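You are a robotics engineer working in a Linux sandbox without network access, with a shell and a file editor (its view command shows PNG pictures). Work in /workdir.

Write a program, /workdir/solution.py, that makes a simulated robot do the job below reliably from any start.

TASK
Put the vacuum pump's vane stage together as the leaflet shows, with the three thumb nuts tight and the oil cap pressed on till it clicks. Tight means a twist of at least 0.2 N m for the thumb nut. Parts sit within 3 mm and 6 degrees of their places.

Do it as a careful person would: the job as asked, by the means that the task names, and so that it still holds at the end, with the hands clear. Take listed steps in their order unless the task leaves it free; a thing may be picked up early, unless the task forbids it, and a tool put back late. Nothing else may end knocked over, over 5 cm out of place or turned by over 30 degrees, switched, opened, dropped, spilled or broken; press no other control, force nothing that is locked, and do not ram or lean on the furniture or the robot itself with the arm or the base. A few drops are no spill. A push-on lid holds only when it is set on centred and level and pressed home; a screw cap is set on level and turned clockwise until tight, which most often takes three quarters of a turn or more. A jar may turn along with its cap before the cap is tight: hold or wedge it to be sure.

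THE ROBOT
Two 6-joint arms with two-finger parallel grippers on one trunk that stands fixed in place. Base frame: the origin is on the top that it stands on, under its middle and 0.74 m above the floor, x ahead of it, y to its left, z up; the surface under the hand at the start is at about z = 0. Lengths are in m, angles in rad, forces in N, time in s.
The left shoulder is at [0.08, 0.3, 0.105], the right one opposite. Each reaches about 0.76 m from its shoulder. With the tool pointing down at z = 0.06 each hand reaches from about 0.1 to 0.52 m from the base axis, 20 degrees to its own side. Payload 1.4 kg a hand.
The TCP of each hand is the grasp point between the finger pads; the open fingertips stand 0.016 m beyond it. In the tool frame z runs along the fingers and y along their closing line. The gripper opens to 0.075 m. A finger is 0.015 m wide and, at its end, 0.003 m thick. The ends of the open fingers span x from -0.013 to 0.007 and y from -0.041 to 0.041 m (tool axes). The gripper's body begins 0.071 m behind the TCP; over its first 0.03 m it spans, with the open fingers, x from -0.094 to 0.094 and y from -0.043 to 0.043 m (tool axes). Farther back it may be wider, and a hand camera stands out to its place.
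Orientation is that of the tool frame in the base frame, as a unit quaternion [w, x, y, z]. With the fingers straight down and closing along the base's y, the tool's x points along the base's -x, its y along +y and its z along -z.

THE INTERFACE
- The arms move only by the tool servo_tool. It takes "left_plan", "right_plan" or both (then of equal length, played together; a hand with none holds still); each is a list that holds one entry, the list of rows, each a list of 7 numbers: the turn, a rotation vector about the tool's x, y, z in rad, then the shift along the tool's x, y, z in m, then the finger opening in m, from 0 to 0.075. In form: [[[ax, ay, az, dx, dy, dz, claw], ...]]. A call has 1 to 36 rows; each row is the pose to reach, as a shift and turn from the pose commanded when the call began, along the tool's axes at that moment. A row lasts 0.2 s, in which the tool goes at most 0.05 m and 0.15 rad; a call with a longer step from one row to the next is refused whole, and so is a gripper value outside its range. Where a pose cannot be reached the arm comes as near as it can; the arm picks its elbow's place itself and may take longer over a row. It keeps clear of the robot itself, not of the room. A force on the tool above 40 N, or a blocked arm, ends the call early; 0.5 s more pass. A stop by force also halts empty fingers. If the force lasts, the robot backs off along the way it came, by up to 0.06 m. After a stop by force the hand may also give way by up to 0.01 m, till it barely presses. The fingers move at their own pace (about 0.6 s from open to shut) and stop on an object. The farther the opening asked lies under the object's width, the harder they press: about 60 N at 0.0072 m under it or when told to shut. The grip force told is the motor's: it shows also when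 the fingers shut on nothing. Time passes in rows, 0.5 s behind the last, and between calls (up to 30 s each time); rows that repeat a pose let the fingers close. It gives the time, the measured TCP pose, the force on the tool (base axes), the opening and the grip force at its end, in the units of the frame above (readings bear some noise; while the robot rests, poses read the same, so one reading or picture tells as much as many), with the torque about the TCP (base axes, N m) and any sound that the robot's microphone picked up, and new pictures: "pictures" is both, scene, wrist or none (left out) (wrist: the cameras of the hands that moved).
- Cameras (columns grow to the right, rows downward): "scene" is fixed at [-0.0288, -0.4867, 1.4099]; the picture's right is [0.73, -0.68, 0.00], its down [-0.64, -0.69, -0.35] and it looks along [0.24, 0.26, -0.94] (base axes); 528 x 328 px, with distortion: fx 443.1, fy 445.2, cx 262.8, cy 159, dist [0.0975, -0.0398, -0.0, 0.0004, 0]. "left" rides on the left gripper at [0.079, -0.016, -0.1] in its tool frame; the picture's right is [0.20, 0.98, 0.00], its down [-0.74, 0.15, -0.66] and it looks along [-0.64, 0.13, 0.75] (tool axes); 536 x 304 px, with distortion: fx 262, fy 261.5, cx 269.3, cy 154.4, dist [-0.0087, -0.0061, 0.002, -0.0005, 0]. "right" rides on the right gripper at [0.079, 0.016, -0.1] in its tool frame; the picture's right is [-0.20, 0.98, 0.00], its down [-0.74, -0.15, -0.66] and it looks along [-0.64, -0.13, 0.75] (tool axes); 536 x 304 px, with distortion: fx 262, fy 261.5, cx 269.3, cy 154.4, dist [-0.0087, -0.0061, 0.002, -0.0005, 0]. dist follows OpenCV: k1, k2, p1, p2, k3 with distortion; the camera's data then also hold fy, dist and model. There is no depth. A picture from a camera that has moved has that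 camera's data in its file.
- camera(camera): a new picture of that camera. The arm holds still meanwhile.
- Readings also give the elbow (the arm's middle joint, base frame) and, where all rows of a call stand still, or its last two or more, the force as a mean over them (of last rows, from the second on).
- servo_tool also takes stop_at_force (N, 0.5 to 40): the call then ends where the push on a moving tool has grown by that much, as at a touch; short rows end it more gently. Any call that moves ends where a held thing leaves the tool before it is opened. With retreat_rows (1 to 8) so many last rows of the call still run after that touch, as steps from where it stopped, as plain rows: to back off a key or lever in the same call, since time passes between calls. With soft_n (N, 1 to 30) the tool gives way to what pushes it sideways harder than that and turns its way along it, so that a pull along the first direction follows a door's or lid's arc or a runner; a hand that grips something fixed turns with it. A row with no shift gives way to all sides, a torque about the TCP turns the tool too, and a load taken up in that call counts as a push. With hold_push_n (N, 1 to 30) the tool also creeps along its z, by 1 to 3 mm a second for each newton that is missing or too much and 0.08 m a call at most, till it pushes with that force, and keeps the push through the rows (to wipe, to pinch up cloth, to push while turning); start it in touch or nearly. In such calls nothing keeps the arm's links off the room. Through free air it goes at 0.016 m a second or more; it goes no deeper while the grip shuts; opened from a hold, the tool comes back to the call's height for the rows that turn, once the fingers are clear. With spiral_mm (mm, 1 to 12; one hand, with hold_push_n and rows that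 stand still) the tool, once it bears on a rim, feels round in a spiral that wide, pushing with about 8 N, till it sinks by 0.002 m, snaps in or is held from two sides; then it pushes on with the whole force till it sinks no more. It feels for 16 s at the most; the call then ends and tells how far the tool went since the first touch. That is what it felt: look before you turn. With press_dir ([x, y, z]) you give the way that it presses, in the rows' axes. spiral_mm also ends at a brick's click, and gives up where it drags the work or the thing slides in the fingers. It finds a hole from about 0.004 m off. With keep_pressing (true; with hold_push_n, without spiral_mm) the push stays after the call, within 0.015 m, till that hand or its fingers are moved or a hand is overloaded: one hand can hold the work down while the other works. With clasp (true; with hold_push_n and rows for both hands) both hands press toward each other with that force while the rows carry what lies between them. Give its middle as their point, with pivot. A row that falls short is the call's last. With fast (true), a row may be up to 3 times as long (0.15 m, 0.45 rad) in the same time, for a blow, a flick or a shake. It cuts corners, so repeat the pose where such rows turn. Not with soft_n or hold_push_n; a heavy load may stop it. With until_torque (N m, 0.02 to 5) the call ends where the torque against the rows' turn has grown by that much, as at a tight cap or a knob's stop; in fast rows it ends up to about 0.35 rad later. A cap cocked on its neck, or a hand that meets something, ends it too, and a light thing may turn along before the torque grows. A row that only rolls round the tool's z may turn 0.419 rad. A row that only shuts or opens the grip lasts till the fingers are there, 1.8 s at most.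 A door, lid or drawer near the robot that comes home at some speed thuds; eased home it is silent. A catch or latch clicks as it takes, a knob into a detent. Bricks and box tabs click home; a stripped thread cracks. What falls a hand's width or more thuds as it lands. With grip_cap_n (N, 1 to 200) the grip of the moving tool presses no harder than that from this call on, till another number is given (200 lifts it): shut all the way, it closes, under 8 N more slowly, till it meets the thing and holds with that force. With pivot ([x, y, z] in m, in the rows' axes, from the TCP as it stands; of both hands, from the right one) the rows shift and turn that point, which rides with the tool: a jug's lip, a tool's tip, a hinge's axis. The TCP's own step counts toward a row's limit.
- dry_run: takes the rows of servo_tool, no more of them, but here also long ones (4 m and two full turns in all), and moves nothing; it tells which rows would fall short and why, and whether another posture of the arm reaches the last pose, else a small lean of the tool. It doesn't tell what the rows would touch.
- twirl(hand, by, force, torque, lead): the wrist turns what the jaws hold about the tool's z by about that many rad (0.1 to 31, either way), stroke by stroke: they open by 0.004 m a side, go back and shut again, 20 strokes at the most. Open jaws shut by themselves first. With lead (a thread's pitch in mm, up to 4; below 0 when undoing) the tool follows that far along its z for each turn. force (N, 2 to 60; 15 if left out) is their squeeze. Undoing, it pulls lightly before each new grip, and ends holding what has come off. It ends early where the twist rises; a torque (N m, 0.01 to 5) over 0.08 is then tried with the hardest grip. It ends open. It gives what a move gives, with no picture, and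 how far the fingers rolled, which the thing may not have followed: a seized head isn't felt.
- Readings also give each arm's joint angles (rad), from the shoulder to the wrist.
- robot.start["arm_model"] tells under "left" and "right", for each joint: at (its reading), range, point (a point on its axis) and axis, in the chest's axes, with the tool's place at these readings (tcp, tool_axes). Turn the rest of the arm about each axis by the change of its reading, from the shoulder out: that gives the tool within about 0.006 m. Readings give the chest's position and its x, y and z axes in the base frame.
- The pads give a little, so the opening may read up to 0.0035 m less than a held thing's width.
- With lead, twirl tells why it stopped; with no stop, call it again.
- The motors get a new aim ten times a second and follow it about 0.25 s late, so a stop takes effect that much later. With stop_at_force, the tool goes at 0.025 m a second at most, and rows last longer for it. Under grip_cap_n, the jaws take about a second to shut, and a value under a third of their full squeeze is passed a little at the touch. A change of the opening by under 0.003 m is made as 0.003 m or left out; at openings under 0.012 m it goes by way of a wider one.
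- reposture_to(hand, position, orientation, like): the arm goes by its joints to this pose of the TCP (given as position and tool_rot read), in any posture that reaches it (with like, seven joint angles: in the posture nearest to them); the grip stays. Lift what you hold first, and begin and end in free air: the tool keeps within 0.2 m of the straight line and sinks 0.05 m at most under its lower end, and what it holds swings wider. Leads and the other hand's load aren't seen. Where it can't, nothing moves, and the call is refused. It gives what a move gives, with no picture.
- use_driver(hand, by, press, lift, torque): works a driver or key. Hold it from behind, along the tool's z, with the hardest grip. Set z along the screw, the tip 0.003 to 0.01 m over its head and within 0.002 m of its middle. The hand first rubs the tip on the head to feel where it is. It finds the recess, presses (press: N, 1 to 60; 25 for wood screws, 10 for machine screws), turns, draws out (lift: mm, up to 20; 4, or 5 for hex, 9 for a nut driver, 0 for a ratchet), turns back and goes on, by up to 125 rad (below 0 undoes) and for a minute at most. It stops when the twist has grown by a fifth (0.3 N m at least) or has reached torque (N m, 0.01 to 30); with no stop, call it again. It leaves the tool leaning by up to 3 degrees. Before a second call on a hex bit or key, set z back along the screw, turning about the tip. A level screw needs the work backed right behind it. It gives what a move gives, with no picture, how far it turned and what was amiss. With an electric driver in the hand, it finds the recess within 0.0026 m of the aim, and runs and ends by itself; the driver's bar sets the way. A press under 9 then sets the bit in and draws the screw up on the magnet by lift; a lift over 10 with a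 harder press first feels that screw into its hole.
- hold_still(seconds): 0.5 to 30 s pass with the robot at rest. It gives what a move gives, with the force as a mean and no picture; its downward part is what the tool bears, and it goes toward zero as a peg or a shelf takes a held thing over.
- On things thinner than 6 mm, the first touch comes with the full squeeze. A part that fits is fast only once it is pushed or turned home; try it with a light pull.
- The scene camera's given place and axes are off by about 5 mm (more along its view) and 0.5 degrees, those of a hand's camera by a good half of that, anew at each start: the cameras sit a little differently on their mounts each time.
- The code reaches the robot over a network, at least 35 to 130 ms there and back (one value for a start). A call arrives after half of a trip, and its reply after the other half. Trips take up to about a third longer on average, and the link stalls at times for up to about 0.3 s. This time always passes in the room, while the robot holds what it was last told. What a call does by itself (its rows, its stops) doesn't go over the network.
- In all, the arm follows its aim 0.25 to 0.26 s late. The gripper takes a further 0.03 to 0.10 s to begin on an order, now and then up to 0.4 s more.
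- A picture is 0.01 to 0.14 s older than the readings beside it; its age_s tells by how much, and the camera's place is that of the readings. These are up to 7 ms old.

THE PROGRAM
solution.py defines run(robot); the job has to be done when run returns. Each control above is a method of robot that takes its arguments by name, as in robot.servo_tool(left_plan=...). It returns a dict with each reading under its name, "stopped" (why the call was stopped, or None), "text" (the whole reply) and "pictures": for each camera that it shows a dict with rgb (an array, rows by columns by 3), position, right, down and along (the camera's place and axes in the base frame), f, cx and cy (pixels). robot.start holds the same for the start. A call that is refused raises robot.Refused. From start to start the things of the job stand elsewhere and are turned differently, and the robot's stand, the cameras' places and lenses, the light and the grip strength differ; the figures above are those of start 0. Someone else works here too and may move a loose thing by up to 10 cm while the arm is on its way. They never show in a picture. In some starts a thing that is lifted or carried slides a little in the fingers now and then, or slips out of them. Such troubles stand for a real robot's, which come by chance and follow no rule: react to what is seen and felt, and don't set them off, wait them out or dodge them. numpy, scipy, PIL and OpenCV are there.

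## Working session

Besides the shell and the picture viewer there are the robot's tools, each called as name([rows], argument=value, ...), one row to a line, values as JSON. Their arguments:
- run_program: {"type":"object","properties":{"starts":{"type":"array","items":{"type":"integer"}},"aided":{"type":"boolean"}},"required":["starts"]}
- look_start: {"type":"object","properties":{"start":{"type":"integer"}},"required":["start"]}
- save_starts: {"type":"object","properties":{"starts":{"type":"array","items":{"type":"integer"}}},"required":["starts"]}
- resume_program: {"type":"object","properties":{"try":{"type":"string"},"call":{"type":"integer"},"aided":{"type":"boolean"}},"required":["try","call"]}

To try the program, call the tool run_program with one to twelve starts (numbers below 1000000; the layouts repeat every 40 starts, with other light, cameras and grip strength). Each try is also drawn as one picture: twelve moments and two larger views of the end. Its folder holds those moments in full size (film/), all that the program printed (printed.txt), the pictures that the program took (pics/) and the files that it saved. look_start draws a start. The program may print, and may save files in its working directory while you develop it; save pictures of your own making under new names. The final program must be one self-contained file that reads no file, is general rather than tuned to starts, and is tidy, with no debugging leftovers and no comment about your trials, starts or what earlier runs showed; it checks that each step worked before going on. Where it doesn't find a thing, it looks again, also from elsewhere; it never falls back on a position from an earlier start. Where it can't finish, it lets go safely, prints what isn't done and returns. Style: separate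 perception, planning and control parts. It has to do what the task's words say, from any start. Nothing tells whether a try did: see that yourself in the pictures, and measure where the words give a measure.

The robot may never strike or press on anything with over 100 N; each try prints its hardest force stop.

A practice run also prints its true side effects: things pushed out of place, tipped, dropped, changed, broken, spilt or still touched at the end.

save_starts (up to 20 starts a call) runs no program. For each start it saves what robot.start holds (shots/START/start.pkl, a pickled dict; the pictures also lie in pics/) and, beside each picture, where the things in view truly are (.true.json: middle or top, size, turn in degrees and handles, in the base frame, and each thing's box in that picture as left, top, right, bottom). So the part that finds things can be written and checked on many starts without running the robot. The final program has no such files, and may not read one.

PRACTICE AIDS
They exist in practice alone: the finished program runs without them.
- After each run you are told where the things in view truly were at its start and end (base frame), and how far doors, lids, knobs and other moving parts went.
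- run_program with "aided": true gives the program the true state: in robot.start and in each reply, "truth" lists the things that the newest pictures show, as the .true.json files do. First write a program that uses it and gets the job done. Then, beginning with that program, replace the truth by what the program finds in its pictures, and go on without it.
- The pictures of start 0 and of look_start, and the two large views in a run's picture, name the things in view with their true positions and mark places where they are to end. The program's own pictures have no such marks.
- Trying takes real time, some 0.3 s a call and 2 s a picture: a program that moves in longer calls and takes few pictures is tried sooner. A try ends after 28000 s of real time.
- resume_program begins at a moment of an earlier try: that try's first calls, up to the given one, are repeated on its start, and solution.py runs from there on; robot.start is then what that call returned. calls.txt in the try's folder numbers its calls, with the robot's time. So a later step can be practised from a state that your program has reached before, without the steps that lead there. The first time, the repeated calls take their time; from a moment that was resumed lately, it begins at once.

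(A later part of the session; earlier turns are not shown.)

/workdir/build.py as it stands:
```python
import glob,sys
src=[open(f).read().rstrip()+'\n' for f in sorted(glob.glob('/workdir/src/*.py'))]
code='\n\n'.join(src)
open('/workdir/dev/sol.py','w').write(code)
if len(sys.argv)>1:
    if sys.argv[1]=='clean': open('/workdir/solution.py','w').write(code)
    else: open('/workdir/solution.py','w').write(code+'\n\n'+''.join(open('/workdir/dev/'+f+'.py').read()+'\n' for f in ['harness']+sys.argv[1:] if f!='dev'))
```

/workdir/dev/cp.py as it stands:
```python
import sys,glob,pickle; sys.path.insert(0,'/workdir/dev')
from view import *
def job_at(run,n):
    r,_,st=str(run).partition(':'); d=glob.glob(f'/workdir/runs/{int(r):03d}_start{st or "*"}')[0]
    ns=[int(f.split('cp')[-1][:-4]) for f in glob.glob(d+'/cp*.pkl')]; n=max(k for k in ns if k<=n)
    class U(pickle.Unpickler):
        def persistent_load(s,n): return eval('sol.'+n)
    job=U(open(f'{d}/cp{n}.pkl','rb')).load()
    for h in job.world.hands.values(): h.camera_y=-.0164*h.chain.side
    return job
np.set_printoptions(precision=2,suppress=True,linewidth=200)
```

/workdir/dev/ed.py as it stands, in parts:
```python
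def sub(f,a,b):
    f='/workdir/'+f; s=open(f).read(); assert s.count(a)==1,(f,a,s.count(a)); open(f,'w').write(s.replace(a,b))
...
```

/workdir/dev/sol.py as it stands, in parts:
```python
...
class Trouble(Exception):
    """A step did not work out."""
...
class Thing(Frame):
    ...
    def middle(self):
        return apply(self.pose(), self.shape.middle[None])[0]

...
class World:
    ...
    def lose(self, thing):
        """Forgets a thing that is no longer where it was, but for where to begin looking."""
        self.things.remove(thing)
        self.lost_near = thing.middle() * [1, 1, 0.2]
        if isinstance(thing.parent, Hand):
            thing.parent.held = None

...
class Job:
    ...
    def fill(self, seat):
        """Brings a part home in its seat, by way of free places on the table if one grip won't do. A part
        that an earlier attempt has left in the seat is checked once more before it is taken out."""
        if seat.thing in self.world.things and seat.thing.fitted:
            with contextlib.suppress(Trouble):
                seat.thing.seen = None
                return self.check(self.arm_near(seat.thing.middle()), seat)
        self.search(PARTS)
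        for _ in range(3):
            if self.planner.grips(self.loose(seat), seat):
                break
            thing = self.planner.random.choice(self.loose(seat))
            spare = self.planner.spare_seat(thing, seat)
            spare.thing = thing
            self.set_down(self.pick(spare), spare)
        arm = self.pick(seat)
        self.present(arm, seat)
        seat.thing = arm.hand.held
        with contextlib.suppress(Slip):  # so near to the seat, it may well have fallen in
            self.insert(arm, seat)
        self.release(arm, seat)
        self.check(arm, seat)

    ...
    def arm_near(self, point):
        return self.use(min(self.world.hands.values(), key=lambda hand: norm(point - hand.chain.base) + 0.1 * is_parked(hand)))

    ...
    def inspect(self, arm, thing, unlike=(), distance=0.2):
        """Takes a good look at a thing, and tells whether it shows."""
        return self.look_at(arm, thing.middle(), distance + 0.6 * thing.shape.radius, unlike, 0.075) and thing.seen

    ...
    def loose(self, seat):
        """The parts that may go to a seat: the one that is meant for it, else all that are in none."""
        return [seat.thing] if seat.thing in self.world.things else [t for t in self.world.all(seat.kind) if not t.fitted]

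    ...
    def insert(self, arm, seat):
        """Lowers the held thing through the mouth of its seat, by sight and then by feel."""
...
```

```bash
cd /workdir; cat src/00_head.py src/01_trace.py src/25_kinds.py src/35_world.py
```

```text
"""Assembles the vane stage of a vacuum pump with two soft arms and their hand cameras.

The file has six parts: geometry and kinematics, the shapes of the things, perception,
planning, control, and the job itself. Lengths are in m unless a name says mm.
"""
import contextlib
import itertools

import cv2
import numpy as np
from scipy.spatial import ConvexHull
from scipy.spatial.transform import Rotation

MM = 1e-3
DEG = np.pi / 180
X, Y, Z = np.eye(3)


class Trouble(Exception):
    """A step did not work out."""


class Slip(Trouble):
    """A thing has left the fingers."""


class Impasse(Exception):
    """The job cannot be finished."""
def trace(*args):
    pass
ALL_ROUND = np.arange(0, 360, 15)
PITCHES = (-38, -30, -20, -10, 0, 10, 20, 30, 40, 50)
SWEEP = 0.019  # how far off its middle the wide open fingers may come down on a small thing
SLANTS = (-90, -70, -55, -45, -40, 45, 50, 60, 70, 80, 90)


def pinches(yaws, width, floor, top, at=(0, 0), cost=0.0, pitches=PITCHES, wall=False):
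    """Ways to pinch a thing from above between two heights: (tool pose in the thing, width, cost).
    The fingers close level, across the yaw, and may lean about their closing line. On a curved
    wall the middle of the pads, which widen backward, goes to the given spot."""
    found = []
    for yaw, pitch in itertools.product(np.asarray(yaws) * DEG, np.asarray(pitches) * DEG):
        beyond = ((top - floor) / 2 - FINGER_FRONT * abs(np.sin(pitch))) / np.cos(pitch)
        aside = wall * (top - floor) / 2 * np.tan(40 * DEG - pitch)
        tool = (shift(np.array([*at, (top + floor) / 2]) * MM) @ spin(Z, yaw) @ shift(-aside * MM, 0, 0)
                @ spin(Y, -pitch) @ DOWN @ shift(0, 0, (beyond - FINGER[0, 0]) * MM))
        found.append((tool, width * MM, cost))
    return found


def slanted_pinches(yaws, width, floor, depth):
    """Pinches that suit a thing both standing and lying, and so can turn it from one to the other. The
    fingertips reach down its axis to the floor, and past the axis by the depth."""
    found = []
    for yaw, pitch in itertools.product(np.asarray(yaws) * DEG, SLANTS):
        tool, side = spin(Y, -pitch * DEG) @ DOWN, np.sign(pitch)
        x, _, z = apply(tool, FINGER_TIP).T
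        found.append((spin(Z, yaw) @ shift(side * (depth * MM - max(side * x)), 0, floor * MM - min(z)) @ tool, width * MM, 3.0))
    return found


def end_pinches(length, radius, floor, roll=0):
    """Pinches on the two ends of a lying thing."""
    lying = shift(0, 0, radius * MM) @ spin(X, np.pi / 2) @ spin(Z, roll * DEG) @ shift(0, 0, -length / 2 * MM)
    return [(inverse(lying) @ tool, width, 4.0) for tool, width, _ in pinches((0, 180), length, floor, 2 * radius, pitches=(-20, 0, 20, 40))]


def from_below(grips, height):
    """The same grips from the other end of a thing."""
    return [(shift(0, 0, height * MM) @ spin(X, np.pi) @ tool, width, cost + 1) for tool, width, cost in grips]


def any_colour(r, g, b):
    return r >= 0


def brass(r, g, b):
    return (g > 1.18 * b) & (r > g) & (g > 0.7 * r)


def red(r, g, b):
    return r > 1.3 * g


def brown(r, g, b):
    return r > 1.16 * g


class Kind:
    """A kind of thing.
    turns: the turns about its axis that change nothing. Each of them repeats the given grips.
    sweeps: grips that may also begin off its middle, so that the fingers draw it out of a tight spot.
    falls: the tilts and rolls in which it may lie after a fall; reversible: its two ends are alike.
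    crowns: the places on top where to press it. weight: in kg.
    proof, colour, spots: what a find must show: a share of its outline, and a colour at some spots
    (or not that colour, if it is plain)."""

    def __init__(self, name, shape, turns=(0,), grips=(), sweeps=(), falls=(), reversible=False, crowns=((0, 0),),
                 weight=0.0, proof=0.7, colour=any_colour, spots=None, plain=False):
        self.name, self.shape, self.reversible, self.weight = name, shape, reversible, weight
        self.turns, self.round = spin(Z, np.asarray(turns) * DEG), len(turns) > 4
        grips = [(*grip, 0.0) for grip in grips]
        grips += [(tool, width, cost + 1.5, aside) for tool, width, cost in sweeps for aside in (-SWEEP, SWEEP)]
        self.grips = np.array([turn @ grip[0] for turn in self.turns for grip in grips])
        self.widths, self.costs, self.asides = (np.tile([grip[k] for grip in grips], len(turns)) for k in (1, 2, 3))
        self.rests = [self.resting(tilt * DEG, roll * DEG) for tilt, roll in [(0, 0), *falls]]
        self.crowns = np.array([(x * MM, y * MM, shape.corners[:, 2].max()) for x, y in crowns])
        around = shape.middle + 0.4 * shape.radius * np.array(list(itertools.product((-1, 0, 1), repeat=3)))
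        self.proof, self.colour, self.plain = proof, colour, plain
        self.spots = around if spots is None else np.array(spots) * MM

    def resting(self, tilt, roll):
        """Its pose on a level top."""
        T = spin(X, tilt) @ spin(Z, roll) @ shift(-self.shape.middle * Z)
        return shift(0, 0, -self.shape.lowest(T)) @ T

    def yaws(self, rest):
        """The yaws in which it looks different when it rests so. A reversible thing lies top toward the robot."""
        if abs(rest[2, 2]) < 0.99:
            return -np.arange(0, np.pi if self.reversible else 2 * np.pi, 3.5 * MM / self.shape.radius)
        return np.zeros(1) if self.round else np.arange(0, 2 * np.pi / len(self.turns), 4.5 * MM / self.shape.radius)


def both_ends(grips, height):
    return grips + from_below(grips, height)


LEAFLET = Kind("leaflet", leaflet_shape(), proof=0.92)
PUMP = Kind("pump base", pump_shape(), proof=0.75)
PIN_RACK = Kind("pin rack", rack_shape(15, 38, 14.8, 60), (0, 180), proof=0.82, colour=brown,
                spots=[(0, -19, 20), (0, 19, 20)], plain=True)
VANE_RACK = Kind("vane rack", rack_shape(16, 74, 12.5, 94), (0, 180), proof=0.74, colour=brown,
                 spots=np.add(VANE_PLACES, (0, 0, 20)))
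PIN = Kind("dowel pin", pin_shape(), ALL_ROUND, falls=[(90, 0)], reversible=True,
           grips=pinches([0], 8, 19, 34) + both_ends(slanted_pinches([0], 8, 15, 2.9), 34) + end_pinches(34, 4, 1.1))
ROTOR = Kind("rotor", rotor_shape(), (0, 90, 180, 270), crowns=[(11, 11), (-11, -11)], weight=0.3,
             grips=pinches((30, 45, 60), 52, 10, 28))
RING = Kind("stator ring", ring_shape(), crowns=[(30, 17), (0, 34), (-34, 0), (0, -34), (30, -17)], weight=0.5, grips=[
    grip for a in (30, 90, 150, 165, 180, 195, 210, 270, 330)
    for grip in pinches((a - 90, a + 90), 11, 15, 28, 32.9 * np.array([np.cos(a * DEG), np.sin(a * DEG)]), wall=True)])
VANE = Kind("vane", vane_shape(), (0, 180), falls=[(90, 0), (90, 90)], reversible=True,
            colour=brown, spots=[(0, 0, 9), (0, 0, 18)],
            grips=pinches([0], 5.6, 17, 27) + pinches([90], 15.4, 17, 27, cost=1.5)
            + end_pinches(27, 2.8, 1.1) + end_pinches(27, 7.7, 3, roll=90)
            + both_ends(slanted_pinches([0], 5.6, 14.5, 6) + slanted_pinches([90], 15.4, 14.5, 1.8), 27))
COVER = Kind("end cover", cover_shape(), (0, 120, 240), weight=0.13, grips=pinches(range(0, 120, 15), 27.5, 11, 23))
NUT = Kind("thumb nut", nut_shape(), ALL_ROUND, falls=[(90, 0), (68.3, 0), (180, 0)], colour=brass,
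           grips=pinches([0], 26, 9, 22) + slanted_pinches([0], 26, 9, 8) + end_pinches(22, 13, 5)
           + from_below(pinches([0], 26, 2, 11) + slanted_pinches([0], 26, 2, 8), 22),
           sweeps=pinches([0], 26, 11, 22, pitches=PITCHES[:4]))
CAP = Kind("oil cap", cap_shape(), ALL_ROUND, falls=[(90, 0), (180, 0)], colour=red,
           grips=both_ends(pinches([0], 22, 4, 16) + slanted_pinches([0], 22, 4, 7), 16) + end_pinches(16, 11, 4),
           sweeps=pinches([0], 22, 6, 16, pitches=PITCHES[:4]))
NUT_STEP = 5 * DEG
NUT_SWEEPS = [np.array([grip[0] for grip in pinches(np.arange(720, 0, -NUT_STEP / DEG), 26, 9, 22, pitches=[pitch])])
              for pitch in (15, 25, 5, 35)]
NUT_OPENING = 0.042
FINGERTIPS = np.array([grip[0] for grip in pinches(ALL_ROUND, 0, 0, 0, pitches=(0, 10, 20, 30))])
CONTENTS = {PIN_RACK: (PIN, PIN_PLACES), VANE_RACK: (VANE, VANE_PLACES)}
class Thing(Frame):
    """A thing of the job. Its parent is the hand that holds it, the thing it sits in, or None."""

    def __init__(self, belief, kind, parent, local, sigma):
        super().__init__(belief, parent, local, sigma)
        self.kind, self.shape, self.name = kind, kind.shape, kind.name
        self.seen = None  # in the newest picture: True, False (missing) or None (out of sight)
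        self.fitted = False
        self.barred = {}  # for each hand, the grips that have not worked where it is now

    def bar(self, hand, k):
        """Rules out a grip, and those that are much like it."""
        alike = np.linalg.norm(self.kind.grips - self.kind.grips[k], axis=(1, 2)) < 0.15
        self.barred[hand] = self.barred.get(hand, False) | alike & (self.kind.asides == self.kind.asides[k])

    def middle(self):
        return apply(self.pose(), self.shape.middle[None])[0]

    def jolt(self):
        """The covariance of what a push or a slide may do to the pose between two pictures."""
        if isinstance(self.parent, Hand):
            from_pads = adjoint(inverse(self.local) @ shift(0, 0, 0.008))
            return from_pads @ np.diag(np.square([0.01, 0.07, 0.02, 1.5 * MM, 0.15 * MM, 2 * MM])) @ from_pads.T
        if self.parent is None and len(self.kind.grips):
            return level(self.pose(), spread(0.1, 4, 2.5, 0.1))
        return np.diag(spread(1, 2, 1, 1) ** 2)


class World:
    """Both hands and all things found so far."""

    def __init__(self):
        self.belief = Belief()
        self.hands = {name: Hand(self.belief, name) for name in ("left", "right")}
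        self.things, self.picture, self.viewer = [], None, None
        self.lost_near, self.picked_from = None, {}

    def add(self, kind, local, sigma, parent=None):
        self.things.append(Thing(self.belief, kind, parent, local, sigma))
        return self.things[-1]

    def all(self, kind):
        return [thing for thing in self.things if thing.kind is kind]

    def distance(self, points, but=None, size=0.0):
        """How far each point is from the nearest known thing that is bigger than a size."""
        return np.min([np.ones(len(points))] + [thing.shape.distance(apply(inverse(thing.pose()), points)) for thing in self.things
                                                if thing is not but and thing.shape.radius > size], axis=0)

    def grasp(self, hand, thing, k):
        """Notes that the pads have squared the thing up and centred it between them."""
        grip, swept = thing.kind.grips[k], shift(0, thing.kind.asides[k], 0)
        closing, point = grip[:3, 1], grip[:3, 3]
        self.picked_from[thing.kind], thing.barred, thing.fitted = [thing.pose()], {}, False
        thing.put(hand, swept @ inverse(hand.pose()) @ thing.pose(), spread(1.2, 3, 0.7 + 20 * thing.shape.radius, 0.5))
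        rows = np.array([np.r_[np.cross(point, closing), closing] / (0.15 * MM),
                         np.r_[np.cross(Z, closing), 0, 0, 0] / (0.3 * DEG)])
        self.belief.update(hand, thing, inverse(grip), rows.T @ rows)
        hand.held, hand.held_gap = thing, hand.gap

    def release(self, hand, thing, parent, local, sigma):
        """Notes where a thing has been let go, or has slipped out."""
        thing.put(parent, local, sigma)
        hand.held = None
        if thing not in self.things:
            self.things.append(thing)

    def lose(self, thing):
        """Forgets a thing that is no longer where it was, but for where to begin looking."""
        self.things.remove(thing)
        self.lost_near = thing.middle() * [1, 1, 0.2]
        if isinstance(thing.parent, Hand):
            thing.parent.held = None

    def touch(self, thing, height):
        """Notes that a held thing stands on something at a height. A picture tells its distance poorly,
        so the estimate gives way along the line of sight."""
        T = thing.pose()
        ray = unit(T[:3, 3] - thing.parent.camera.pose()[:3, 3])
        slide = np.clip((height - T[2, 3]) / ray[2], -0.005, 0.005)
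        thing.local = thing.local @ shift(T[:3, :3].T @ ray * slide * 0.7)

    def blockers(self, hand, thing=None):
        """What may hide the thing from the hand's camera, with the poses in that camera."""
        into = inverse(hand.camera.pose())
        found = [(hand.fingers(), inverse(hand.camera.local))]
        for other in self.things:
            if other is not thing:
                if thing is not None:
                    a, b = (apply(into @ t.pose(), t.shape.middle[None])[0] for t in (thing, other))
                    if angle_between(a, b) > 1.3 * (thing.shape.radius / norm(a) + other.shape.radius / norm(b)):
                        continue
                found.append((other.shape, into @ other.pose()))
        return found

    def look(self, hand, data):
        """Brings the estimates in line with a new picture from the hand's camera."""
        self.picture, self.viewer = Picture(data, covered_rows=48), hand
        if hand.held is None and hand.gap > 0.014 and hand.finger_looks < 8:
            self.sight_fingers(hand)
        eye = hand.camera.pose()[:3, 3]
        for thing in sorted(self.things, key=lambda t: norm(t.pose()[:3, 3] - eye) / min(t.shape.radius, 0.1)):
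            thing.seen = self.sight(hand, thing, overview=eye[2] > 0.33)

    def sight_fingers(self, hand):
        T, J = self.belief.relation(hand.camera, hand)
        fit = fit_shape(self.picture, hand.fingers(), T, 2 * J @ self.belief.cov @ J.T)
        if fit and fit.support > 0.6:
            self.belief.update(hand.camera, hand, fit.T, 0.3 * fit.information, 0.3 * fit.pull)
            hand.finger_looks += 1

    def sight(self, hand, thing, overview):
        """Fits a known thing to the newest picture. Tells whether it is there; None if that doesn't show."""
        T, J = self.belief.relation(hand.camera, thing)
        cov = J @ self.belief.cov @ J.T
        doubt = np.sqrt(np.trace(cov[3:, 3:]))
        if overview:
            if thing.parent is not None or norm(T[:3, 3]) > 0.65 or doubt > 1.5 * thing.shape.radius:
                return None
        elif thing.kind is LEAFLET or norm(T[:3, 3]) > 0.22 + 3 * thing.shape.radius:
            return None
        blockers, jolt = self.blockers(hand, thing), thing.jolt()
        fit = fit_shape(self.picture, thing.shape, T, 2 * cov + 0.05 * jolt, blockers)
        if fit is None or fit.length < 30 + min(1.2 * thing.shape.radius / MM, 150):
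            return None
        if fit.support < 0.7:
            moved = fit_shape(self.picture, thing.shape, T, 2 * cov + jolt, blockers)
            if moved and moved.support > fit.support + 0.05 + 6 / fit.length:
                fit = moved
        trace("sight", hand, thing, fit, T, cov)
        if fit.support < (0.7 if doubt > 0.01 else 0.45):
            return False
        if fit.surprise(T, cov) > 25:
            if not len(thing.kind.grips):
                self.belief.loosen(hand.slot[12:], 2 * hand.SLACK)
            elif fit.support < 0.6 or fit.surprise(T, cov + 4 * jolt) > 25:
                return None
            else:
                size = next(s for s in (0.03, 0.1, 0.3, 1, 4) if s == 4 or fit.surprise(T, cov + s * jolt) < 10)
                self.belief.cov[np.ix_(thing.slot, thing.slot)] += size * jolt
        trust = 0.2 if overview else 1.0
        self.belief.update(hand.camera, thing, fit.T, trust * fit.information, trust * fit.pull)
        return True

    def shows_colour(self, thing, spots):
        """Whether the newest picture has the colour of a thing at some spots of it."""
        spots = apply(inverse(self.viewer.camera.pose()) @ thing.pose(), spots)
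        return self.picture.shows(self.picture.project(spots)).all() and self.picture.shows_colour(thing.kind.colour, spots)

    # ---- finding things. Once one has been lost, they may lie any way, and on top of others.

    def discover(self, kind):
        """Adds a thing of the kind if the newest picture shows one that isn't known yet."""
        camera, shape = self.viewer.camera.pose(), kind.shape
        blockers, fits = self.blockers(self.viewer), []
        tilt, yaw = (2.5, 3) if self.lost_near is None else (5, 6)
        for T in self.candidates(camera, kind):
            prior = inverse(camera) @ T
            ray = np.r_[0, 0, 0, unit(inverse(prior)[:3, 3])] * 0.012
            cov = level(T, spread(tilt, yaw, 2 + 10 * shape.radius, 0.1)) + np.outer(ray, ray)
            fit = fit_shape(self.picture, shape, prior, cov, blockers)
            if fit is not None and fit.length > 0.4 * Outline(self.picture, shape, fit.T).length:
                fits.append((fit, T))
        fits.sort(key=lambda f: 6 / f[0].length - f[0].support)
        rays = [apply(fit.T, shape.middle[None])[0] for fit, _ in fits]
        for k, (fit, T) in enumerate(fits):
            beaten = any(angle_between(better, rays[k]) * norm(better) < min(shape.radius, 0.04) for better in rays[:k])
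            if not beaten and self.is_convincing(kind, fit) and not self.may_be_known(kind, rays[k]):
                return self.admit(kind, fit, T)
        return None

    def candidates(self, camera, kind):
        """Rough poses at which the newest picture may show a thing of the kind."""
        if kind is LEAFLET:
            places = np.mgrid[0.3:0.75:0.008, -0.7:0.7:0.008, 0:1].reshape(3, -1).T
            return scan(self.picture, camera, kind.shape, kind.rests[0], places, np.arange(-0.6, 0.6, 0.03), 8)
        found, places = list(self.picked_from.get(kind, ())), self.resting_places(camera, kind)
        for rest in kind.rests[:1 if self.lost_near is None else None]:
            middles = apply(inverse(camera), places + apply(rest, kind.shape.middle[None]))
            likely = room_in_view(middles) > 0.005
            if len(kind.grips):
                likely[likely] = self.picture.shows_colour(kind.colour, middles[likely, None] + kind.spots - kind.shape.middle)
            if likely.any():
                found += scan(self.picture, camera, kind.shape, rest, places[likely], kind.yaws(rest), 8)
        return found

    def resting_places(self, camera, kind):
        """Free places near a camera on which a thing of the kind may rest."""
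        table = np.mgrid[-0.15:0.72:0.004, -0.85:0.85:0.004, 0:1].reshape(3, -1).T
        seen = apply(inverse(camera), table)
        table = places = table[(room_in_view(seen) > -0.06) & (norm(seen) < 0.64)]
        for thing in self.things if self.lost_near is not None else ():
            T = thing.pose()
            for solid in thing.shape.solids:
                top = solid.corners[:, 2].max() * Z
                above = solid.distance(apply(inverse(T), table) * [1, 1, 0] + top) < 0.3 * kind.shape.radius
                places = np.r_[places, table[above] + T[2, 3] * Z + top]
        return places[self.distance(places + 3 * MM * Z, size=0.7 * kind.shape.radius) > 2 * MM]

    def is_convincing(self, kind, fit):
        if fit.support < kind.proof or self.picture.shows_colour(kind.colour, apply(fit.T, kind.spots)) == kind.plain:
            return False
        if kind is LEAFLET:
            return fit.length > 200 and np.linalg.eigvalsh(fit.information[3:5, 3:5]).min() > (2 * MM) ** -2
        T = self.viewer.camera.pose() @ fit.T
        middle = apply(T, kind.shape.middle[None])
        return (self.distance(middle, size=0.7 * kind.shape.radius)[0] > (middle[0, 2] - kind.shape.lowest(T)) / 4
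                and np.mean(room_in_view(apply(fit.T, kind.shape.corners)) > -0.008) > 0.85
                and fit.length > (0.8 if self.lost_near is None else 0.55) * Outline(self.picture, kind.shape, fit.T).length)

    def may_be_known(self, kind, middle):
        """Whether a known thing of the kind may have its middle there, in the frame of the camera."""
        for thing in self.all(kind):
            T, J = self.belief.relation(self.viewer.camera, thing)
            J, miss = T[:3, :3] @ J[3:], middle - apply(T, kind.shape.middle[None])[0]
            cov = J @ self.belief.cov @ J.T + np.eye(3) * (4 * MM) ** 2 + np.outer(middle, middle) * 0.04 ** 2
            if miss @ np.linalg.solve(cov, miss) < 14:
                return True
        return False

    def admit(self, kind, fit, T):
        """Adds a thing that was fitted near the pose T. It rests on the table unless it touches another."""
        camera = self.viewer.camera
        if self.lost_near is not None and self.distance(apply(camera.pose() @ fit.T, kind.shape.skin)).min() < 0.003:
            thing = self.add(kind, T, spread(10, 10, 50, 5))
        else:
            yaw = 0.1 if len(kind.yaws(T)) == 1 else 20
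            thing = self.add(kind, shift(0, 0, -kind.shape.lowest(T)) @ T, spread(0.05, yaw, 50, 0.2))
        self.belief.update(camera, thing, fit.T, 0.2 * fit.information, 0.2 * fit.pull)
        thing.seen = True
        trace("found", kind.name, round(fit.support, 2), round(fit.length), (thing.middle() / MM).round(1), thing.pose()[:3, 2].round(2), round(yaw_of(thing.pose()) / DEG))
        for other in self.things[:-1]:
            if other.parent is None and other.shape.radius < 0.7 * kind.shape.radius and self.distance(other.middle()[None], but=other)[0] < 0:
                self.things.remove(other)  # it was only a part of this one
        if kind in CONTENTS:
            content, places = CONTENTS[kind]
            for place in places:
                self.add(content, shift(np.array(place) * MM), spread(0.7, 1, 0.4, 0.2), thing)
        return thing
```

```bash
cd /workdir; cat src/60_control.py; cat dev/harness.py dev/full.py dev/res.py; cat dev/rep; cat tmp/c3.py
```

```text
# ======================================================================================
# Control: moving one arm against the friction of its joints
# ======================================================================================

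def read_pose(reply, name):
    w, x, y, z = reply[name + "_tool_rot"]
    return pose(Rotation.from_quat([x, y, z, w]).as_matrix(), reply[name + "_position"])


def read_joints(reply, hand):
    """The joint readings, sharpened by the tool's pose, which is told with more digits."""
    q = np.array(reply[hand.name + "_joint angles"])[[0, 1, 3, 4, 5, 6]]
    T, told = hand.chain.tool(q), read_pose(reply, hand.name)
    miss = np.r_[untwist(told @ inverse(T))[:3], told[:3, 3] - T[:3, 3]]
    J, weight = hand.chain.jacobian(q, T[:3, 3]), np.repeat([8e-4, 1e-4], 3) ** -2
    return q + np.linalg.solve(J.T @ (J * weight[:, None]) + np.eye(6) / 7e-4 ** 2, J.T @ (weight * miss))


STIFFNESS = np.array([80.0, 80, 80, 10, 10, 10])  # of the joints, in N m per rad
SCATTER = np.array([2.1, 3.6, 4.2, 3.3, 2.3, 2.8]) * 1e-3  # of where they come to rest


class Lag:
    """A joint stops short of its aim by its friction, and droops under weight. This learns by how
    much, with a small Kalman filter for each joint."""

    def __init__(self, hand):
        self.hand = hand
        # Columns: friction, its growth with reach, droop, its growth with reach and with the load.
        self.terms = MM * np.array([[10, 0, 0, 0, 0], [20, 60, -2, -10, -120], [21, 20, -4, -30, -120],
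                                    [24, 0, 0, 0, -980], [22, 0, 0, 0, -980], [18, 0, 0, 0, -980]])
        sigma = abs(self.terms) * 0.25 + MM * np.array([1, 15, 3, 25, 0])
        self.cov = sigma[:, :, None] ** 2 * np.eye(5)

    def causes(self, q, heading):
        own, load = self.hand.levers(q)
        own = own - [0, 0.25, 0.25, 0, 0, 0]
        return np.stack(np.broadcast_arrays(heading, heading * own, 1, own, load), -1)

    def aim(self, q, heading=0.0):
        """The aim that brings the joints to q, each coming from the side that its heading tells."""
        return q + (self.causes(q, heading) * self.terms).sum(-1)

    def learn(self, miss, heading, driven, scatter):
        self.cov[:, [0, 2], [0, 2]] += 0.0005 ** 2
        for j, causes in zip(np.flatnonzero(driven), self.causes(self.hand.q, heading)[driven]):
            gain = self.cov[j] @ causes / (causes @ self.cov[j] @ causes + scatter ** 2 + 0.1 * miss[j] ** 2)
            self.terms[j] -= gain * miss[j]
            self.cov[j] -= np.outer(gain, causes @ self.cov[j])


class Arm:
    """Turns joint paths into rows for one arm, and passes what it is told on to the world."""

    def __init__(self, robot, world, hand):
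        self.robot, self.world, self.hand, self.name = robot, world, hand, hand.name
        self.lag, self.command, self.opening, self.clicked = Lag(hand), None, 0.075, False
        self.take(robot.start)

    def take(self, reply):
        """Passes a reply's readings and pictures on to the world."""
        self.reply = reply
        self.clicked |= any(sound in str(reply.get("heard")) for sound in ("snap", "click"))
        for hand in self.world.hands.values():
            hand.moved_to(read_joints(reply, hand))
            hand.gap = reply[hand.name + "_finger_gap"]
        if reply.get("stopped") or any("out of reach" in key for key in reply):
            self.command = None
        if self.hand.held is not None and (self.hand.gap < 0.5 * self.hand.held_gap or "left the tool" in str(reply["stopped"])):
            self.world.lose(self.hand.held)
            raise Slip("it slipped out of the fingers")
        if reply is not self.robot.start and self.name in (reply.get("pictures") or {}):
            self.world.look(self.hand, reply["pictures"][self.name])

    def anchor(self):
        """Makes the commanded pose, which the rows count from, a known one."""
        T = self.hand.chain.tool(self.lag.aim(self.hand.q))
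        x, y, z, w = Rotation.from_matrix(T[:3, :3]).as_quat().tolist()
        with contextlib.suppress(self.robot.Refused):
            self.take(self.robot.reposture_to(hand=self.name, position=T[:3, 3].tolist(), orientation=[w, x, y, z]))
        self.command = T

    def send(self, aims, look=False, openings=None, **options):
        """Runs through the joint aims, one row each, with more rows where a step is too long."""
        if self.command is None:
            self.anchor()
        chain = self.hand.chain
        openings = np.broadcast_to(self.opening if openings is None else openings, len(aims))
        rows, last = [], self.command
        for T, opening in zip(chain.tool(np.asarray(aims)), openings):
            step = untwist(inverse(last) @ T)
            count = int(max(norm(step[:3]) / 0.148, norm(step[3:]) / 0.049)) + 1
            rows += [(last @ twist(step * k / count), float(opening)) for k in range(1, count + 1)]
            last = T
        self.opening = float(openings[-1])
        while rows and self.command is not None:
            now, rows = rows[:36], rows[36:]
            plan = [[*untwist(inverse(self.command) @ T).tolist(), opening] for T, opening in now]
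            self.command = now[-1][0]
            self.take(self.robot.servo_tool(**{self.name + "_plan": [plan]}, **options,
                                            pictures="wrist" if look and not rows else "none"))
        return self.command is not None

    def paced(self, path, stride):
        """The path cut into rows of even length that start and end gently."""
        T = self.hand.chain.tool(path)
        turn = np.arccos(np.clip((np.einsum("nij,nij->n", T[1:, :3, :3], T[:-1, :3, :3]) - 1) / 2, -1, 1))
        along = np.r_[0, np.cumsum(np.maximum(norm(np.diff(T[:, :3, 3], axis=0)) / stride, turn / 0.125))]
        marks = np.cumsum(np.r_[0.5, np.ones(max(0, int(np.ceil(along[-1] - 1)))), 0.5])
        return np.array([np.interp(marks / marks[-1] * along[-1], along, joint) for joint in path.T]).T

    def follow(self, path, stride=0.04, look=False, learn=True, **options):
        """Follows a path of joint vectors that begins where the arm is."""
        start = self.hand.q
        marks = self.paced(np.asarray(path), stride)
        steps = np.diff(marks, axis=0, prepend=start[None])
        heading = np.clip(steps / 0.0008, -1, 1)
        aims = self.lag.aim(np.r_[[start], marks, marks[-1:], marks[-1:]], np.r_[heading[:1], heading, heading[-1:], 0 * heading[:1]])
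        done = self.send(np.clip(aims, JOINT_LOW + 0.003, JOINT_HIGH - 0.003), look, **options)
        trace("follow", self, start, marks, aims, learn)
        miss = self.hand.q - marks[-1]
        far = abs(marks[-1] - start).max() > 0.4
        if done and learn:
            driven = (abs(heading[-1]) == 1) & (abs(marks[-1] - start) > 0.004) & (abs(miss) < 0.02)
            self.lag.learn(miss, heading[-1], driven, 0.01 if far else 0.004)
        if far or learn and abs(miss).max() > 0.015:
            self.command = None
        return done

    def line_to(self, tool):
        """The path that takes the true tool straight to a pose."""
        start = self.hand.pose()
        step = untwist(inverse(start) @ tool)
        count = int(max(norm(step[:3]) / 0.1, norm(step[3:]) / 0.01)) + 1
        path = self.hand.joints_for(np.array([start @ twist(step * k / count) for k in range(1, count + 1)]))
        if joint_margin(path).min() < -0.04:
            raise Trouble("the arm cannot reach that pose")
        return np.r_[[self.hand.q], path]

    def move(self, tool, stride=0.012, **options):
        return self.follow(self.line_to(tool), stride, **options)

    def nudge(self, tool, point, tolerance, **options):
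        """Corrects a small miss of a point that rides with the tool. Each joint that moves comes to
        rest a little at random, so only those move that are worth it."""
        hand = self.hand
        change = tool @ inverse(hand.pose())
        miss = np.r_[untwist(change)[:3], apply(change, point[None])[0] - point] / tolerance
        if norm(miss) > 6:
            return self.move(tool, **options)
        J = hand.chain.jacobian(hand.q + hand.error(hand.q), point) / tolerance[:, None]
        choices = []
        for moving in itertools.product((0, 1), repeat=6):
            A = J * moving
            step = np.linalg.solve(A.T @ A + np.eye(6) / 0.05 ** 2, A.T @ miss)
            outside = max(0.0, -joint_margin(hand.q + step))
            choices.append((np.sum((A @ step - miss) ** 2) + np.sum((A * SCATTER) ** 2) + 1e3 * outside, step))
        return self.follow([hand.q, hand.q + min(choices[1:], key=lambda choice: choice[0])[1]], **options)

    def rise(self, height, **options):
        return self.move(shift(0, 0, height) @ self.hand.pose(), **options)

    def can_follow(self, path, opening):
        """Asks the robot whether it would let the arm go along a path."""
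        if self.command is None:
            self.anchor()
        tools = self.hand.chain.tool(self.lag.aim(path[np.linspace(0, len(path) - 1, min(len(path), 36)).astype(int)]))
        plan = [[*untwist(inverse(self.command) @ T).tolist(), float(opening)] for T in tools]
        return "fall short" not in self.robot.dry_run(**{self.name + "_plan": [plan]})["text"]

    def press(self, force, look=True):
        """Pushes straight down with a force, or as much of it as the wrist bears, by aiming each joint
        past its place. Then it lets up again."""
        hand = self.hand
        torque = hand.chain.jacobian(hand.q + hand.error(hand.q), hand.pose()[:3, 3])[5] * -force
        torque *= min(1.0, 0.33 / abs(torque / STIFFNESS).max())
        shares = np.r_[np.linspace(0, 1, 7)[1:], 1, 1, 1][:, None]
        self.send(self.lag.aim(hand.q + shares * torque / STIFFNESS, np.clip(torque, -1, 1)))
        pressed = self.reply
        self.rest(rows=2, look=look)
        return pressed

    def wring(self, path, torque, briskly):
        """Turns what the fingers hold clockwise along a path: briskly till it gets stiff, then in ever
        smaller steps till it withstands a torque at rest. Returns the most that it withstood."""
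        hand, withstood = self.hand, [0.0]
        if briskly and self.follow(path, learn=False, until_torque=0.35):
            return 0.0
        fine = np.insert(path, range(1, len(path)), (path[1:] + path[:-1]) / 2, axis=0)
        k = norm(fine - hand.q).argmin()
        while withstood[-1] < torque and k < len(fine) - 1:
            k = min(k + 1 + int(14 * (torque - withstood[-1])) * (len(withstood) > 1), len(fine) - 1)
            self.send([self.lag.aim(fine[k], np.clip((fine[k] - fine[k - 1]) / 0.002, -1, 1))] * 3)
            wound_up = yaw_of(hand.chain.tool(hand.q) @ inverse(hand.chain.tool(fine[k]))) * STIFFNESS[5]
            withstood.append(min(self.reply[self.name + "_ft_torque"][2], wound_up + 0.1))
            trace("wring", k, self.reply[self.name + "_ft_torque"][2], round(wound_up, 2))
        return max(withstood)

    def is_gripping(self):
        return self.opening == 0 and self.hand.gap > 0.002

    def shut_on(self, width):
        self.rest(0.0, rows=4)
        trace("gap", self.hand.gap / MM, width / MM)
        if abs(self.hand.gap + MM - width) > 3 * MM:
            raise Trouble("the fingers missed it")

    def open_by(self, width):
        self.rest(min(self.hand.gap + width, 0.075), rows=3)

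    def feel_in(self, force, radius):
        """Presses down and feels round in a spiral till the held thing sinks."""
        reply = self.robot.servo_tool(**{self.name + "_plan": [[[0.0] * 6 + [self.opening]] * 2]}, hold_push_n=force,
                                      spiral_mm=radius / MM, press_dir=(-self.hand.pose()[2, :3]).tolist(), pictures="wrist")
        self.command = None
        self.take(reply)

    def rest(self, opening=None, rows=1, look=False, **options):
        """Stays put, perhaps to move the fingers or to take a picture."""
        return self.send([self.lag.aim(self.hand.q)] * rows, look, opening, **options)
import pickle as _pk, time as _time, traceback as _tb
np.set_printoptions(precision=2,suppress=True,linewidth=200)
class _Log:
    def __init__(s,name): s.f=open(name,'wb')
    def append(s,x): _pk.dump(x,s.f); s.f.flush()
LOG=_Log('calls.pkl'); EV=_Log('events.pkl'); _out=open('trace.txt','w'); NCALL=[0]
def say(*a):
    print(f'[{NCALL[0]}]',*a,file=_out,flush=True)
def trace(what,*a):
    if what=='sight':
        hand,thing,fit,T,cov=a
        if fit is not None:
            d=untwist(inverse(T)@fit.T)
            say(f'     see {thing.name[:9]:9s} sup {fit.support:.2f} len {fit.length:4.0f} chi {fit.surprise(T,cov):5.1f}',np.r_[d[:3]/DEG,d[3:]/MM].round(1))
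            EV.append(dict(ev='sight',n=NCALL[0],hand=hand.name,name=thing.name,prior=T,fit=fit.T,info=fit.information,support=fit.support,length=fit.length,q=hand.q,gap=hand.gap,load=hand.held.kind.weight if hand.held else 0,
                held=thing.parent is hand,idx=thing.slot[0],blockers=[(getattr(next((k for k in KINDS_() if k.shape is s),None),'name',None),P) for s,P in W[0].blockers(hand,thing)]))
    elif what=='follow':
        arm,start,marks,aims,learn=a
        EV.append(dict(ev='follow',n=NCALL[0],hand=arm.name,start=start,marks=marks,aims=aims,end=arm.hand.q,load=arm.hand.held.kind.weight if arm.hand.held else 0,learn=learn))
    else: say(what,*a)
def KINDS_(): return [v for v in globals().values() if isinstance(v,Kind)]
W=[None]
class Logged:
    def __init__(s,robot): s.robot=robot; s.start=robot.start; s.Refused=robot.Refused; LOG.append(('start',{'n0':0},robot.start))
    def __getattr__(s,name):
        def call(**k):
            t=_time.time()
            try: r=getattr(s.robot,name)(**k)
            except s.robot.Refused as e:
                LOG.append((name,k,str(e))); NCALL[0]+=1; say('REFUSED',name,e); raise
            LOG.append((name,k,r)); NCALL[0]+=1
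            if name=='dry_run': say('  dry',r['text'][:130]); NCALL[0]-=0; return r
            h=k.get('hand') or ('left' if 'left_plan' in k else 'right')
            known=('stopped','text','time_s','pictures','truth','chest position','chest axes')
            extra={a:b for a,b in r.items() if a not in known and not a.startswith(('left_','right_')) and 'joints allow' not in a}
            say(f"  {name} {h} rows {len(k.get(h+'_plan',[[]])[0])} t {r.get('time_s')} gap {r.get(h+'_finger_gap')} F {r.get(h+'_ft_force')} M {r.get(h+'_ft_torque')}",r.get('stopped') or '',extra or '')
            return r
        return call
def dump(): pass
def checkpoint(job):
    arms=list(job.arms.values()); keep=[(a.robot,a.reply) for a in arms]
    for a in arms: a.robot=None; a.reply=None
    pic=job.world.picture; job.world.picture=None
    class P(_pk.Pickler):
        def persistent_id(s,o):
            for n,v in globals().items():
                if isinstance(v,Kind) and (o is v or o is v.shape): return n+('' if o is v else '.shape')
                if isinstance(v,type) and o is v: return n
    P(open(f'cp{NCALL[0]}.pkl','wb')).dump(job)
    for a,(x,y) in zip(arms,keep): a.robot=x; a.reply=y
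    job.world.picture=pic; say('CHECKPOINT')
def restore(path,robot):
    class U(_pk.Unpickler):
        def persistent_load(s,n): return eval(n)
    job=U(open(path,'rb')).load(); W[0]=job.world
    for a in job.arms.values(): a.robot=robot; a.reply=robot.start
    NCALL[0]=int(path.split('cp')[-1].split('.')[0]); open('n0','w').write(str(NCALL[0])); return job
def tru(arm,name=None):
    return [(t['name'][-5:],[round(c*1e3) for c in t['centre']],t['yaw'],t['tilt']) for t in arm.reply.get('truth',[]) if (t['name'].endswith(name) if name else abs(t['centre'][0]-.3)<.06 and t['centre'][2]>.05)]

def dev_run(robot,resume=None,first=None):
    robot=Logged(robot)
    job=restore(resume,robot) if resume else Job(robot); W[0]=job.world
    try:
        if resume:
            job.world.lost_near=getattr(job.world,'lost_near',None)
            for h in job.world.hands.values(): h.held_gap=getattr(h,'held_gap',0)
            if not hasattr(job,'to_do'): job.to_do={k:n-sum(t.fitted for t in job.world.all(k)) for k,n in PARTS.items()}
        else: job.survey(); checkpoint(job)
        if first: first(job)
        skip={k:PARTS[k]-n for k,n in job.to_do.items()}
        for seat in job.seats():
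            if skip[seat.kind]: skip[seat.kind]-=1; continue
            job.complete(seat); say('DONE',seat.kind.name);  checkpoint(job); dump()
    except Exception: say(_tb.format_exc()); print(_tb.format_exc()[-150:])
    try:
        job.finish()
        if 'truth' in robot.start: robot.camera(camera='scene')
    except Exception: say(_tb.format_exc()); print(_tb.format_exc()[-150:])
    dump()
def dev_run(robot,resume=None,first=None,stop=None):
    robot=Logged(robot)
    job=restore(resume,robot) if resume else Job(robot); W[0]=job.world
    try:
        if not resume: job.log=[]; job.persist('table',job.survey); checkpoint(job)
        if first: first(job)
        for k,seat in enumerate(job.seats()):
            if k<len(job.log): seat.__dict__.update(job.log[k].__dict__); continue
            if stop and stop(job,seat): break
            job.complete(seat); job.log.append(seat); say('DONE',seat.kind.name);  checkpoint(job)
    except Exception: say(_tb.format_exc()); print(_tb.format_exc()[-150:])
    try:
        job.finish()
        if 'truth' in robot.start: robot.camera(camera='scene')
    except Exception: say(_tb.format_exc()); print(_tb.format_exc()[-150:])
run=dev_run
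def run(robot): dev_run(robot,'/workdir/runs/020_start0/cp175.pkl')
#!/bin/bash
# usage: rep RUN  -- one-line summaries of all starts of a run
for d in $(ls -dv /workdir/runs/$(printf %03d $1)_start*); do
f=$d/trace.txt
echo "== ${d##*_} calls $(tail -1 $f | cut -d']' -f1 | tr -d '[') done $(grep -c DONE $f) spirals $(grep -c '] spiral' $f) tamps $(grep -c tamped $f) | $(grep -o 'stroke 0\.[2-9][0-9]' $f | cut -d' ' -f2 | tr '\n' ' ')"
grep -e TROUBLE -e MOVED -e Error -e REFUSED -e "heard" -e "stopped in" -e "out of reach" $f | grep -v -e "it sank" -e "torque grew" -e "'snap'" | sed -E 's/servo_tool (left|right) rows [0-9]+ t [0-9.]+//; s/M \[[^]]*\]//; s/  */ /g' | cut -c1-${COLS:-150} | head -${N:-12}
done
import sys,time; sys.path.insert(0,'/workdir/dev')
from cp import *
for run,n in (('28:23',505),('28:34',384),('28:13',167),('28:23',364)):
    job=job_at(run,n); w=job.world; p=job.planner
    seat=list(job.seats())[len(job.log)]
    t0=time.time(); G=p.grips(job.loose(seat),seat); print(run,seat.kind.name,len(G),round(time.time()-t0,1))
    for t in job.loose(seat):
      for h in w.hands.values():
        c=p.grip_costs(h,t).ravel(); print(' ',h.name,t.middle(),np.isfinite(c).sum())
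        for k in np.argsort(c)[:min(3,np.isfinite(c).sum())]:
            R=Reach(p,t,h,k); T=R.pose(); q=h.joints_for(T[None]); o=R.opening
            print('    ',k,c[k].round(1),'yaw',round(np.arctan2(-T[0,1],T[1,1])/DEG),'pitch',round(np.arcsin(-T[2,0])/DEG),'ease',ease(q),'elbow',p.elbow_room(h,q)*1e3,'room',p.clearance(h,q,o,t,alone=True)*1e3,np.array([o,R.height,R.room])*1e3,any(g[0] is t and g[1] is h and g[2]==k for g in G))
    if not G:
        t0=time.time(); s=p.spare_seat(job.loose(seat)[0],seat); print('spare',s.pose()[:3,2:].T,round(time.time()-t0,1))
```

```bash
cd /workdir; cat dev/ed.py; python - <<'E'
import sys; sys.path.insert(0,'/workdir/dev')
from ed import *
sub(K,"cost + 1.5, aside)","cost + 6, aside)")
sub(J,"""            thing = self.planner.random.choice(self.loose(seat))
""","""            thing = self.planner.random.choice(self.loose(seat))
            self.inspect(self.arm_near(thing.middle()), thing)
            if thing.seen is False:
                self.world.lose(thing)
                raise Trouble("it is not where it seemed to be")
""")
E
python build.py full; python tmp/c3.py
```

```text
def sub(f,a,b):
    f='/workdir/'+f; s=open(f).read(); assert s.count(a)==1,(f,a,s.count(a)); open(f,'w').write(s.replace(a,b))
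def span(f,a,b,new):
    f='/workdir/'+f; s=open(f).read(); i=s.index(a); j=s.index(b,i) if b else len(s); open(f,'w').write(s[:i]+new+s[j:])
G,S,K,P,W,L,C,J=['src/'+n+'.py' for n in ('10_geometry','20_shapes','25_kinds','30_perception','35_world','50_planning','60_control','70_job')]
28:23 thumb nut 9 0.1
  left [ 0.11 -0.33  0.01] 0
  right [ 0.11 -0.33  0.01] 9
     1213 7.2 yaw -60 pitch -30 ease [0.41] elbow [1.18] room [9.1] [75.  30.   9.1] True
     1269 7.4 yaw -45 pitch -38 ease [0.36] elbow [3.28] room [3.72] [74.   30.    3.72] True
     1215 7.5 yaw -60 pitch -20 ease [0.32] elbow [-0.96] room [10.67] [75.   30.   12.41] True
28:34 thumb nut 17 0.2
  left [ 0.15 -0.29  0.01] 7
     879 2.3 yaw -135 pitch 50 ease [0.25] elbow [14.98] room [7.86] [42.   30.    9.94] False
     937 3.0 yaw -120 pitch 50 ease [0.48] elbow [7.52] room [7.94] [42.  30.  16.1] False
     886 4.0 yaw -135 pitch 50 ease [0.25] elbow [14.17] room [7.86] [42.   30.    9.08] False
  right [ 0.15 -0.29  0.01] 17
     291 5.6 yaw 75 pitch -30 ease [0.39] elbow [-3.74] room [8.65] [42.   30.   14.47] True
     290 5.8 yaw 75 pitch -38 ease [0.36] elbow [-4.13] room [8.44] [42.  30.  16.1] True
     340 6.1 yaw 75 pitch -38 ease [0.36] elbow [11.32] room [3.67] [71.   45.    3.67] True
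28:13 vane 3 0.0
  left [ 0.22 -0.29  0.02] 0
  right [ 0.22 -0.29  0.02] 10
     78 6.1 yaw 60 pitch -9 ease [0.39] elbow [52.52] room [0.03] [19.4  30.    0.03] False
     77 6.3 yaw 60 pitch -19 ease [0.48] elbow [53.19] room [-0.] [19.4 30.  -0. ] False
     79 6.7 yaw 60 pitch 1 ease [0.24] elbow [51.49] room [-0.17] [19.4  30.   -0.17] False
28:23 thumb nut 38 0.3
  left [ 0.36 -0.15  0.01] 4
     232 8.8 yaw 60 pitch -38 ease [0.26] elbow [203.96] room [-0.14] [30.   75.   -1.56] True
     282 11.4 yaw 60 pitch -38 ease [0.21] elbow [204.8] room [0.32] [68.   45.   -1.19] True
     246 12.0 yaw 60 pitch -40 ease [0.26] elbow [204.65] room [-0.6] [30.   75.   -2.11] True
  right [ 0.36 -0.15  0.01] 25
     1278 1.4 yaw -30 pitch -20 ease [0.31] elbow [171.4] room [2.64] [33.   60.    2.23] True
     1336 1.7 yaw -15 pitch -20 ease [0.21] elbow [143.9] room [3.86] [36.   30.    3.86] True
     1220 2.6 yaw -45 pitch -20 ease [0.42] elbow [200.02] room [1.72] [30.   60.    0.21] True
  left [ 0.11 -0.33  0.01] 0
  right [ 0.11 -0.33  0.01] 9
     1213 7.2 yaw -60 pitch -30 ease [0.41] elbow [1.23] room [9.04] [75.   30.    9.04] True
     1269 7.4 yaw -45 pitch -38 ease [0.37] elbow [3.45] room [3.8] [74.  30.   3.8] True
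     1215 7.5 yaw -60 pitch -20 ease [0.32] elbow [-0.98] room [10.66] [75.   30.   12.49] True
```

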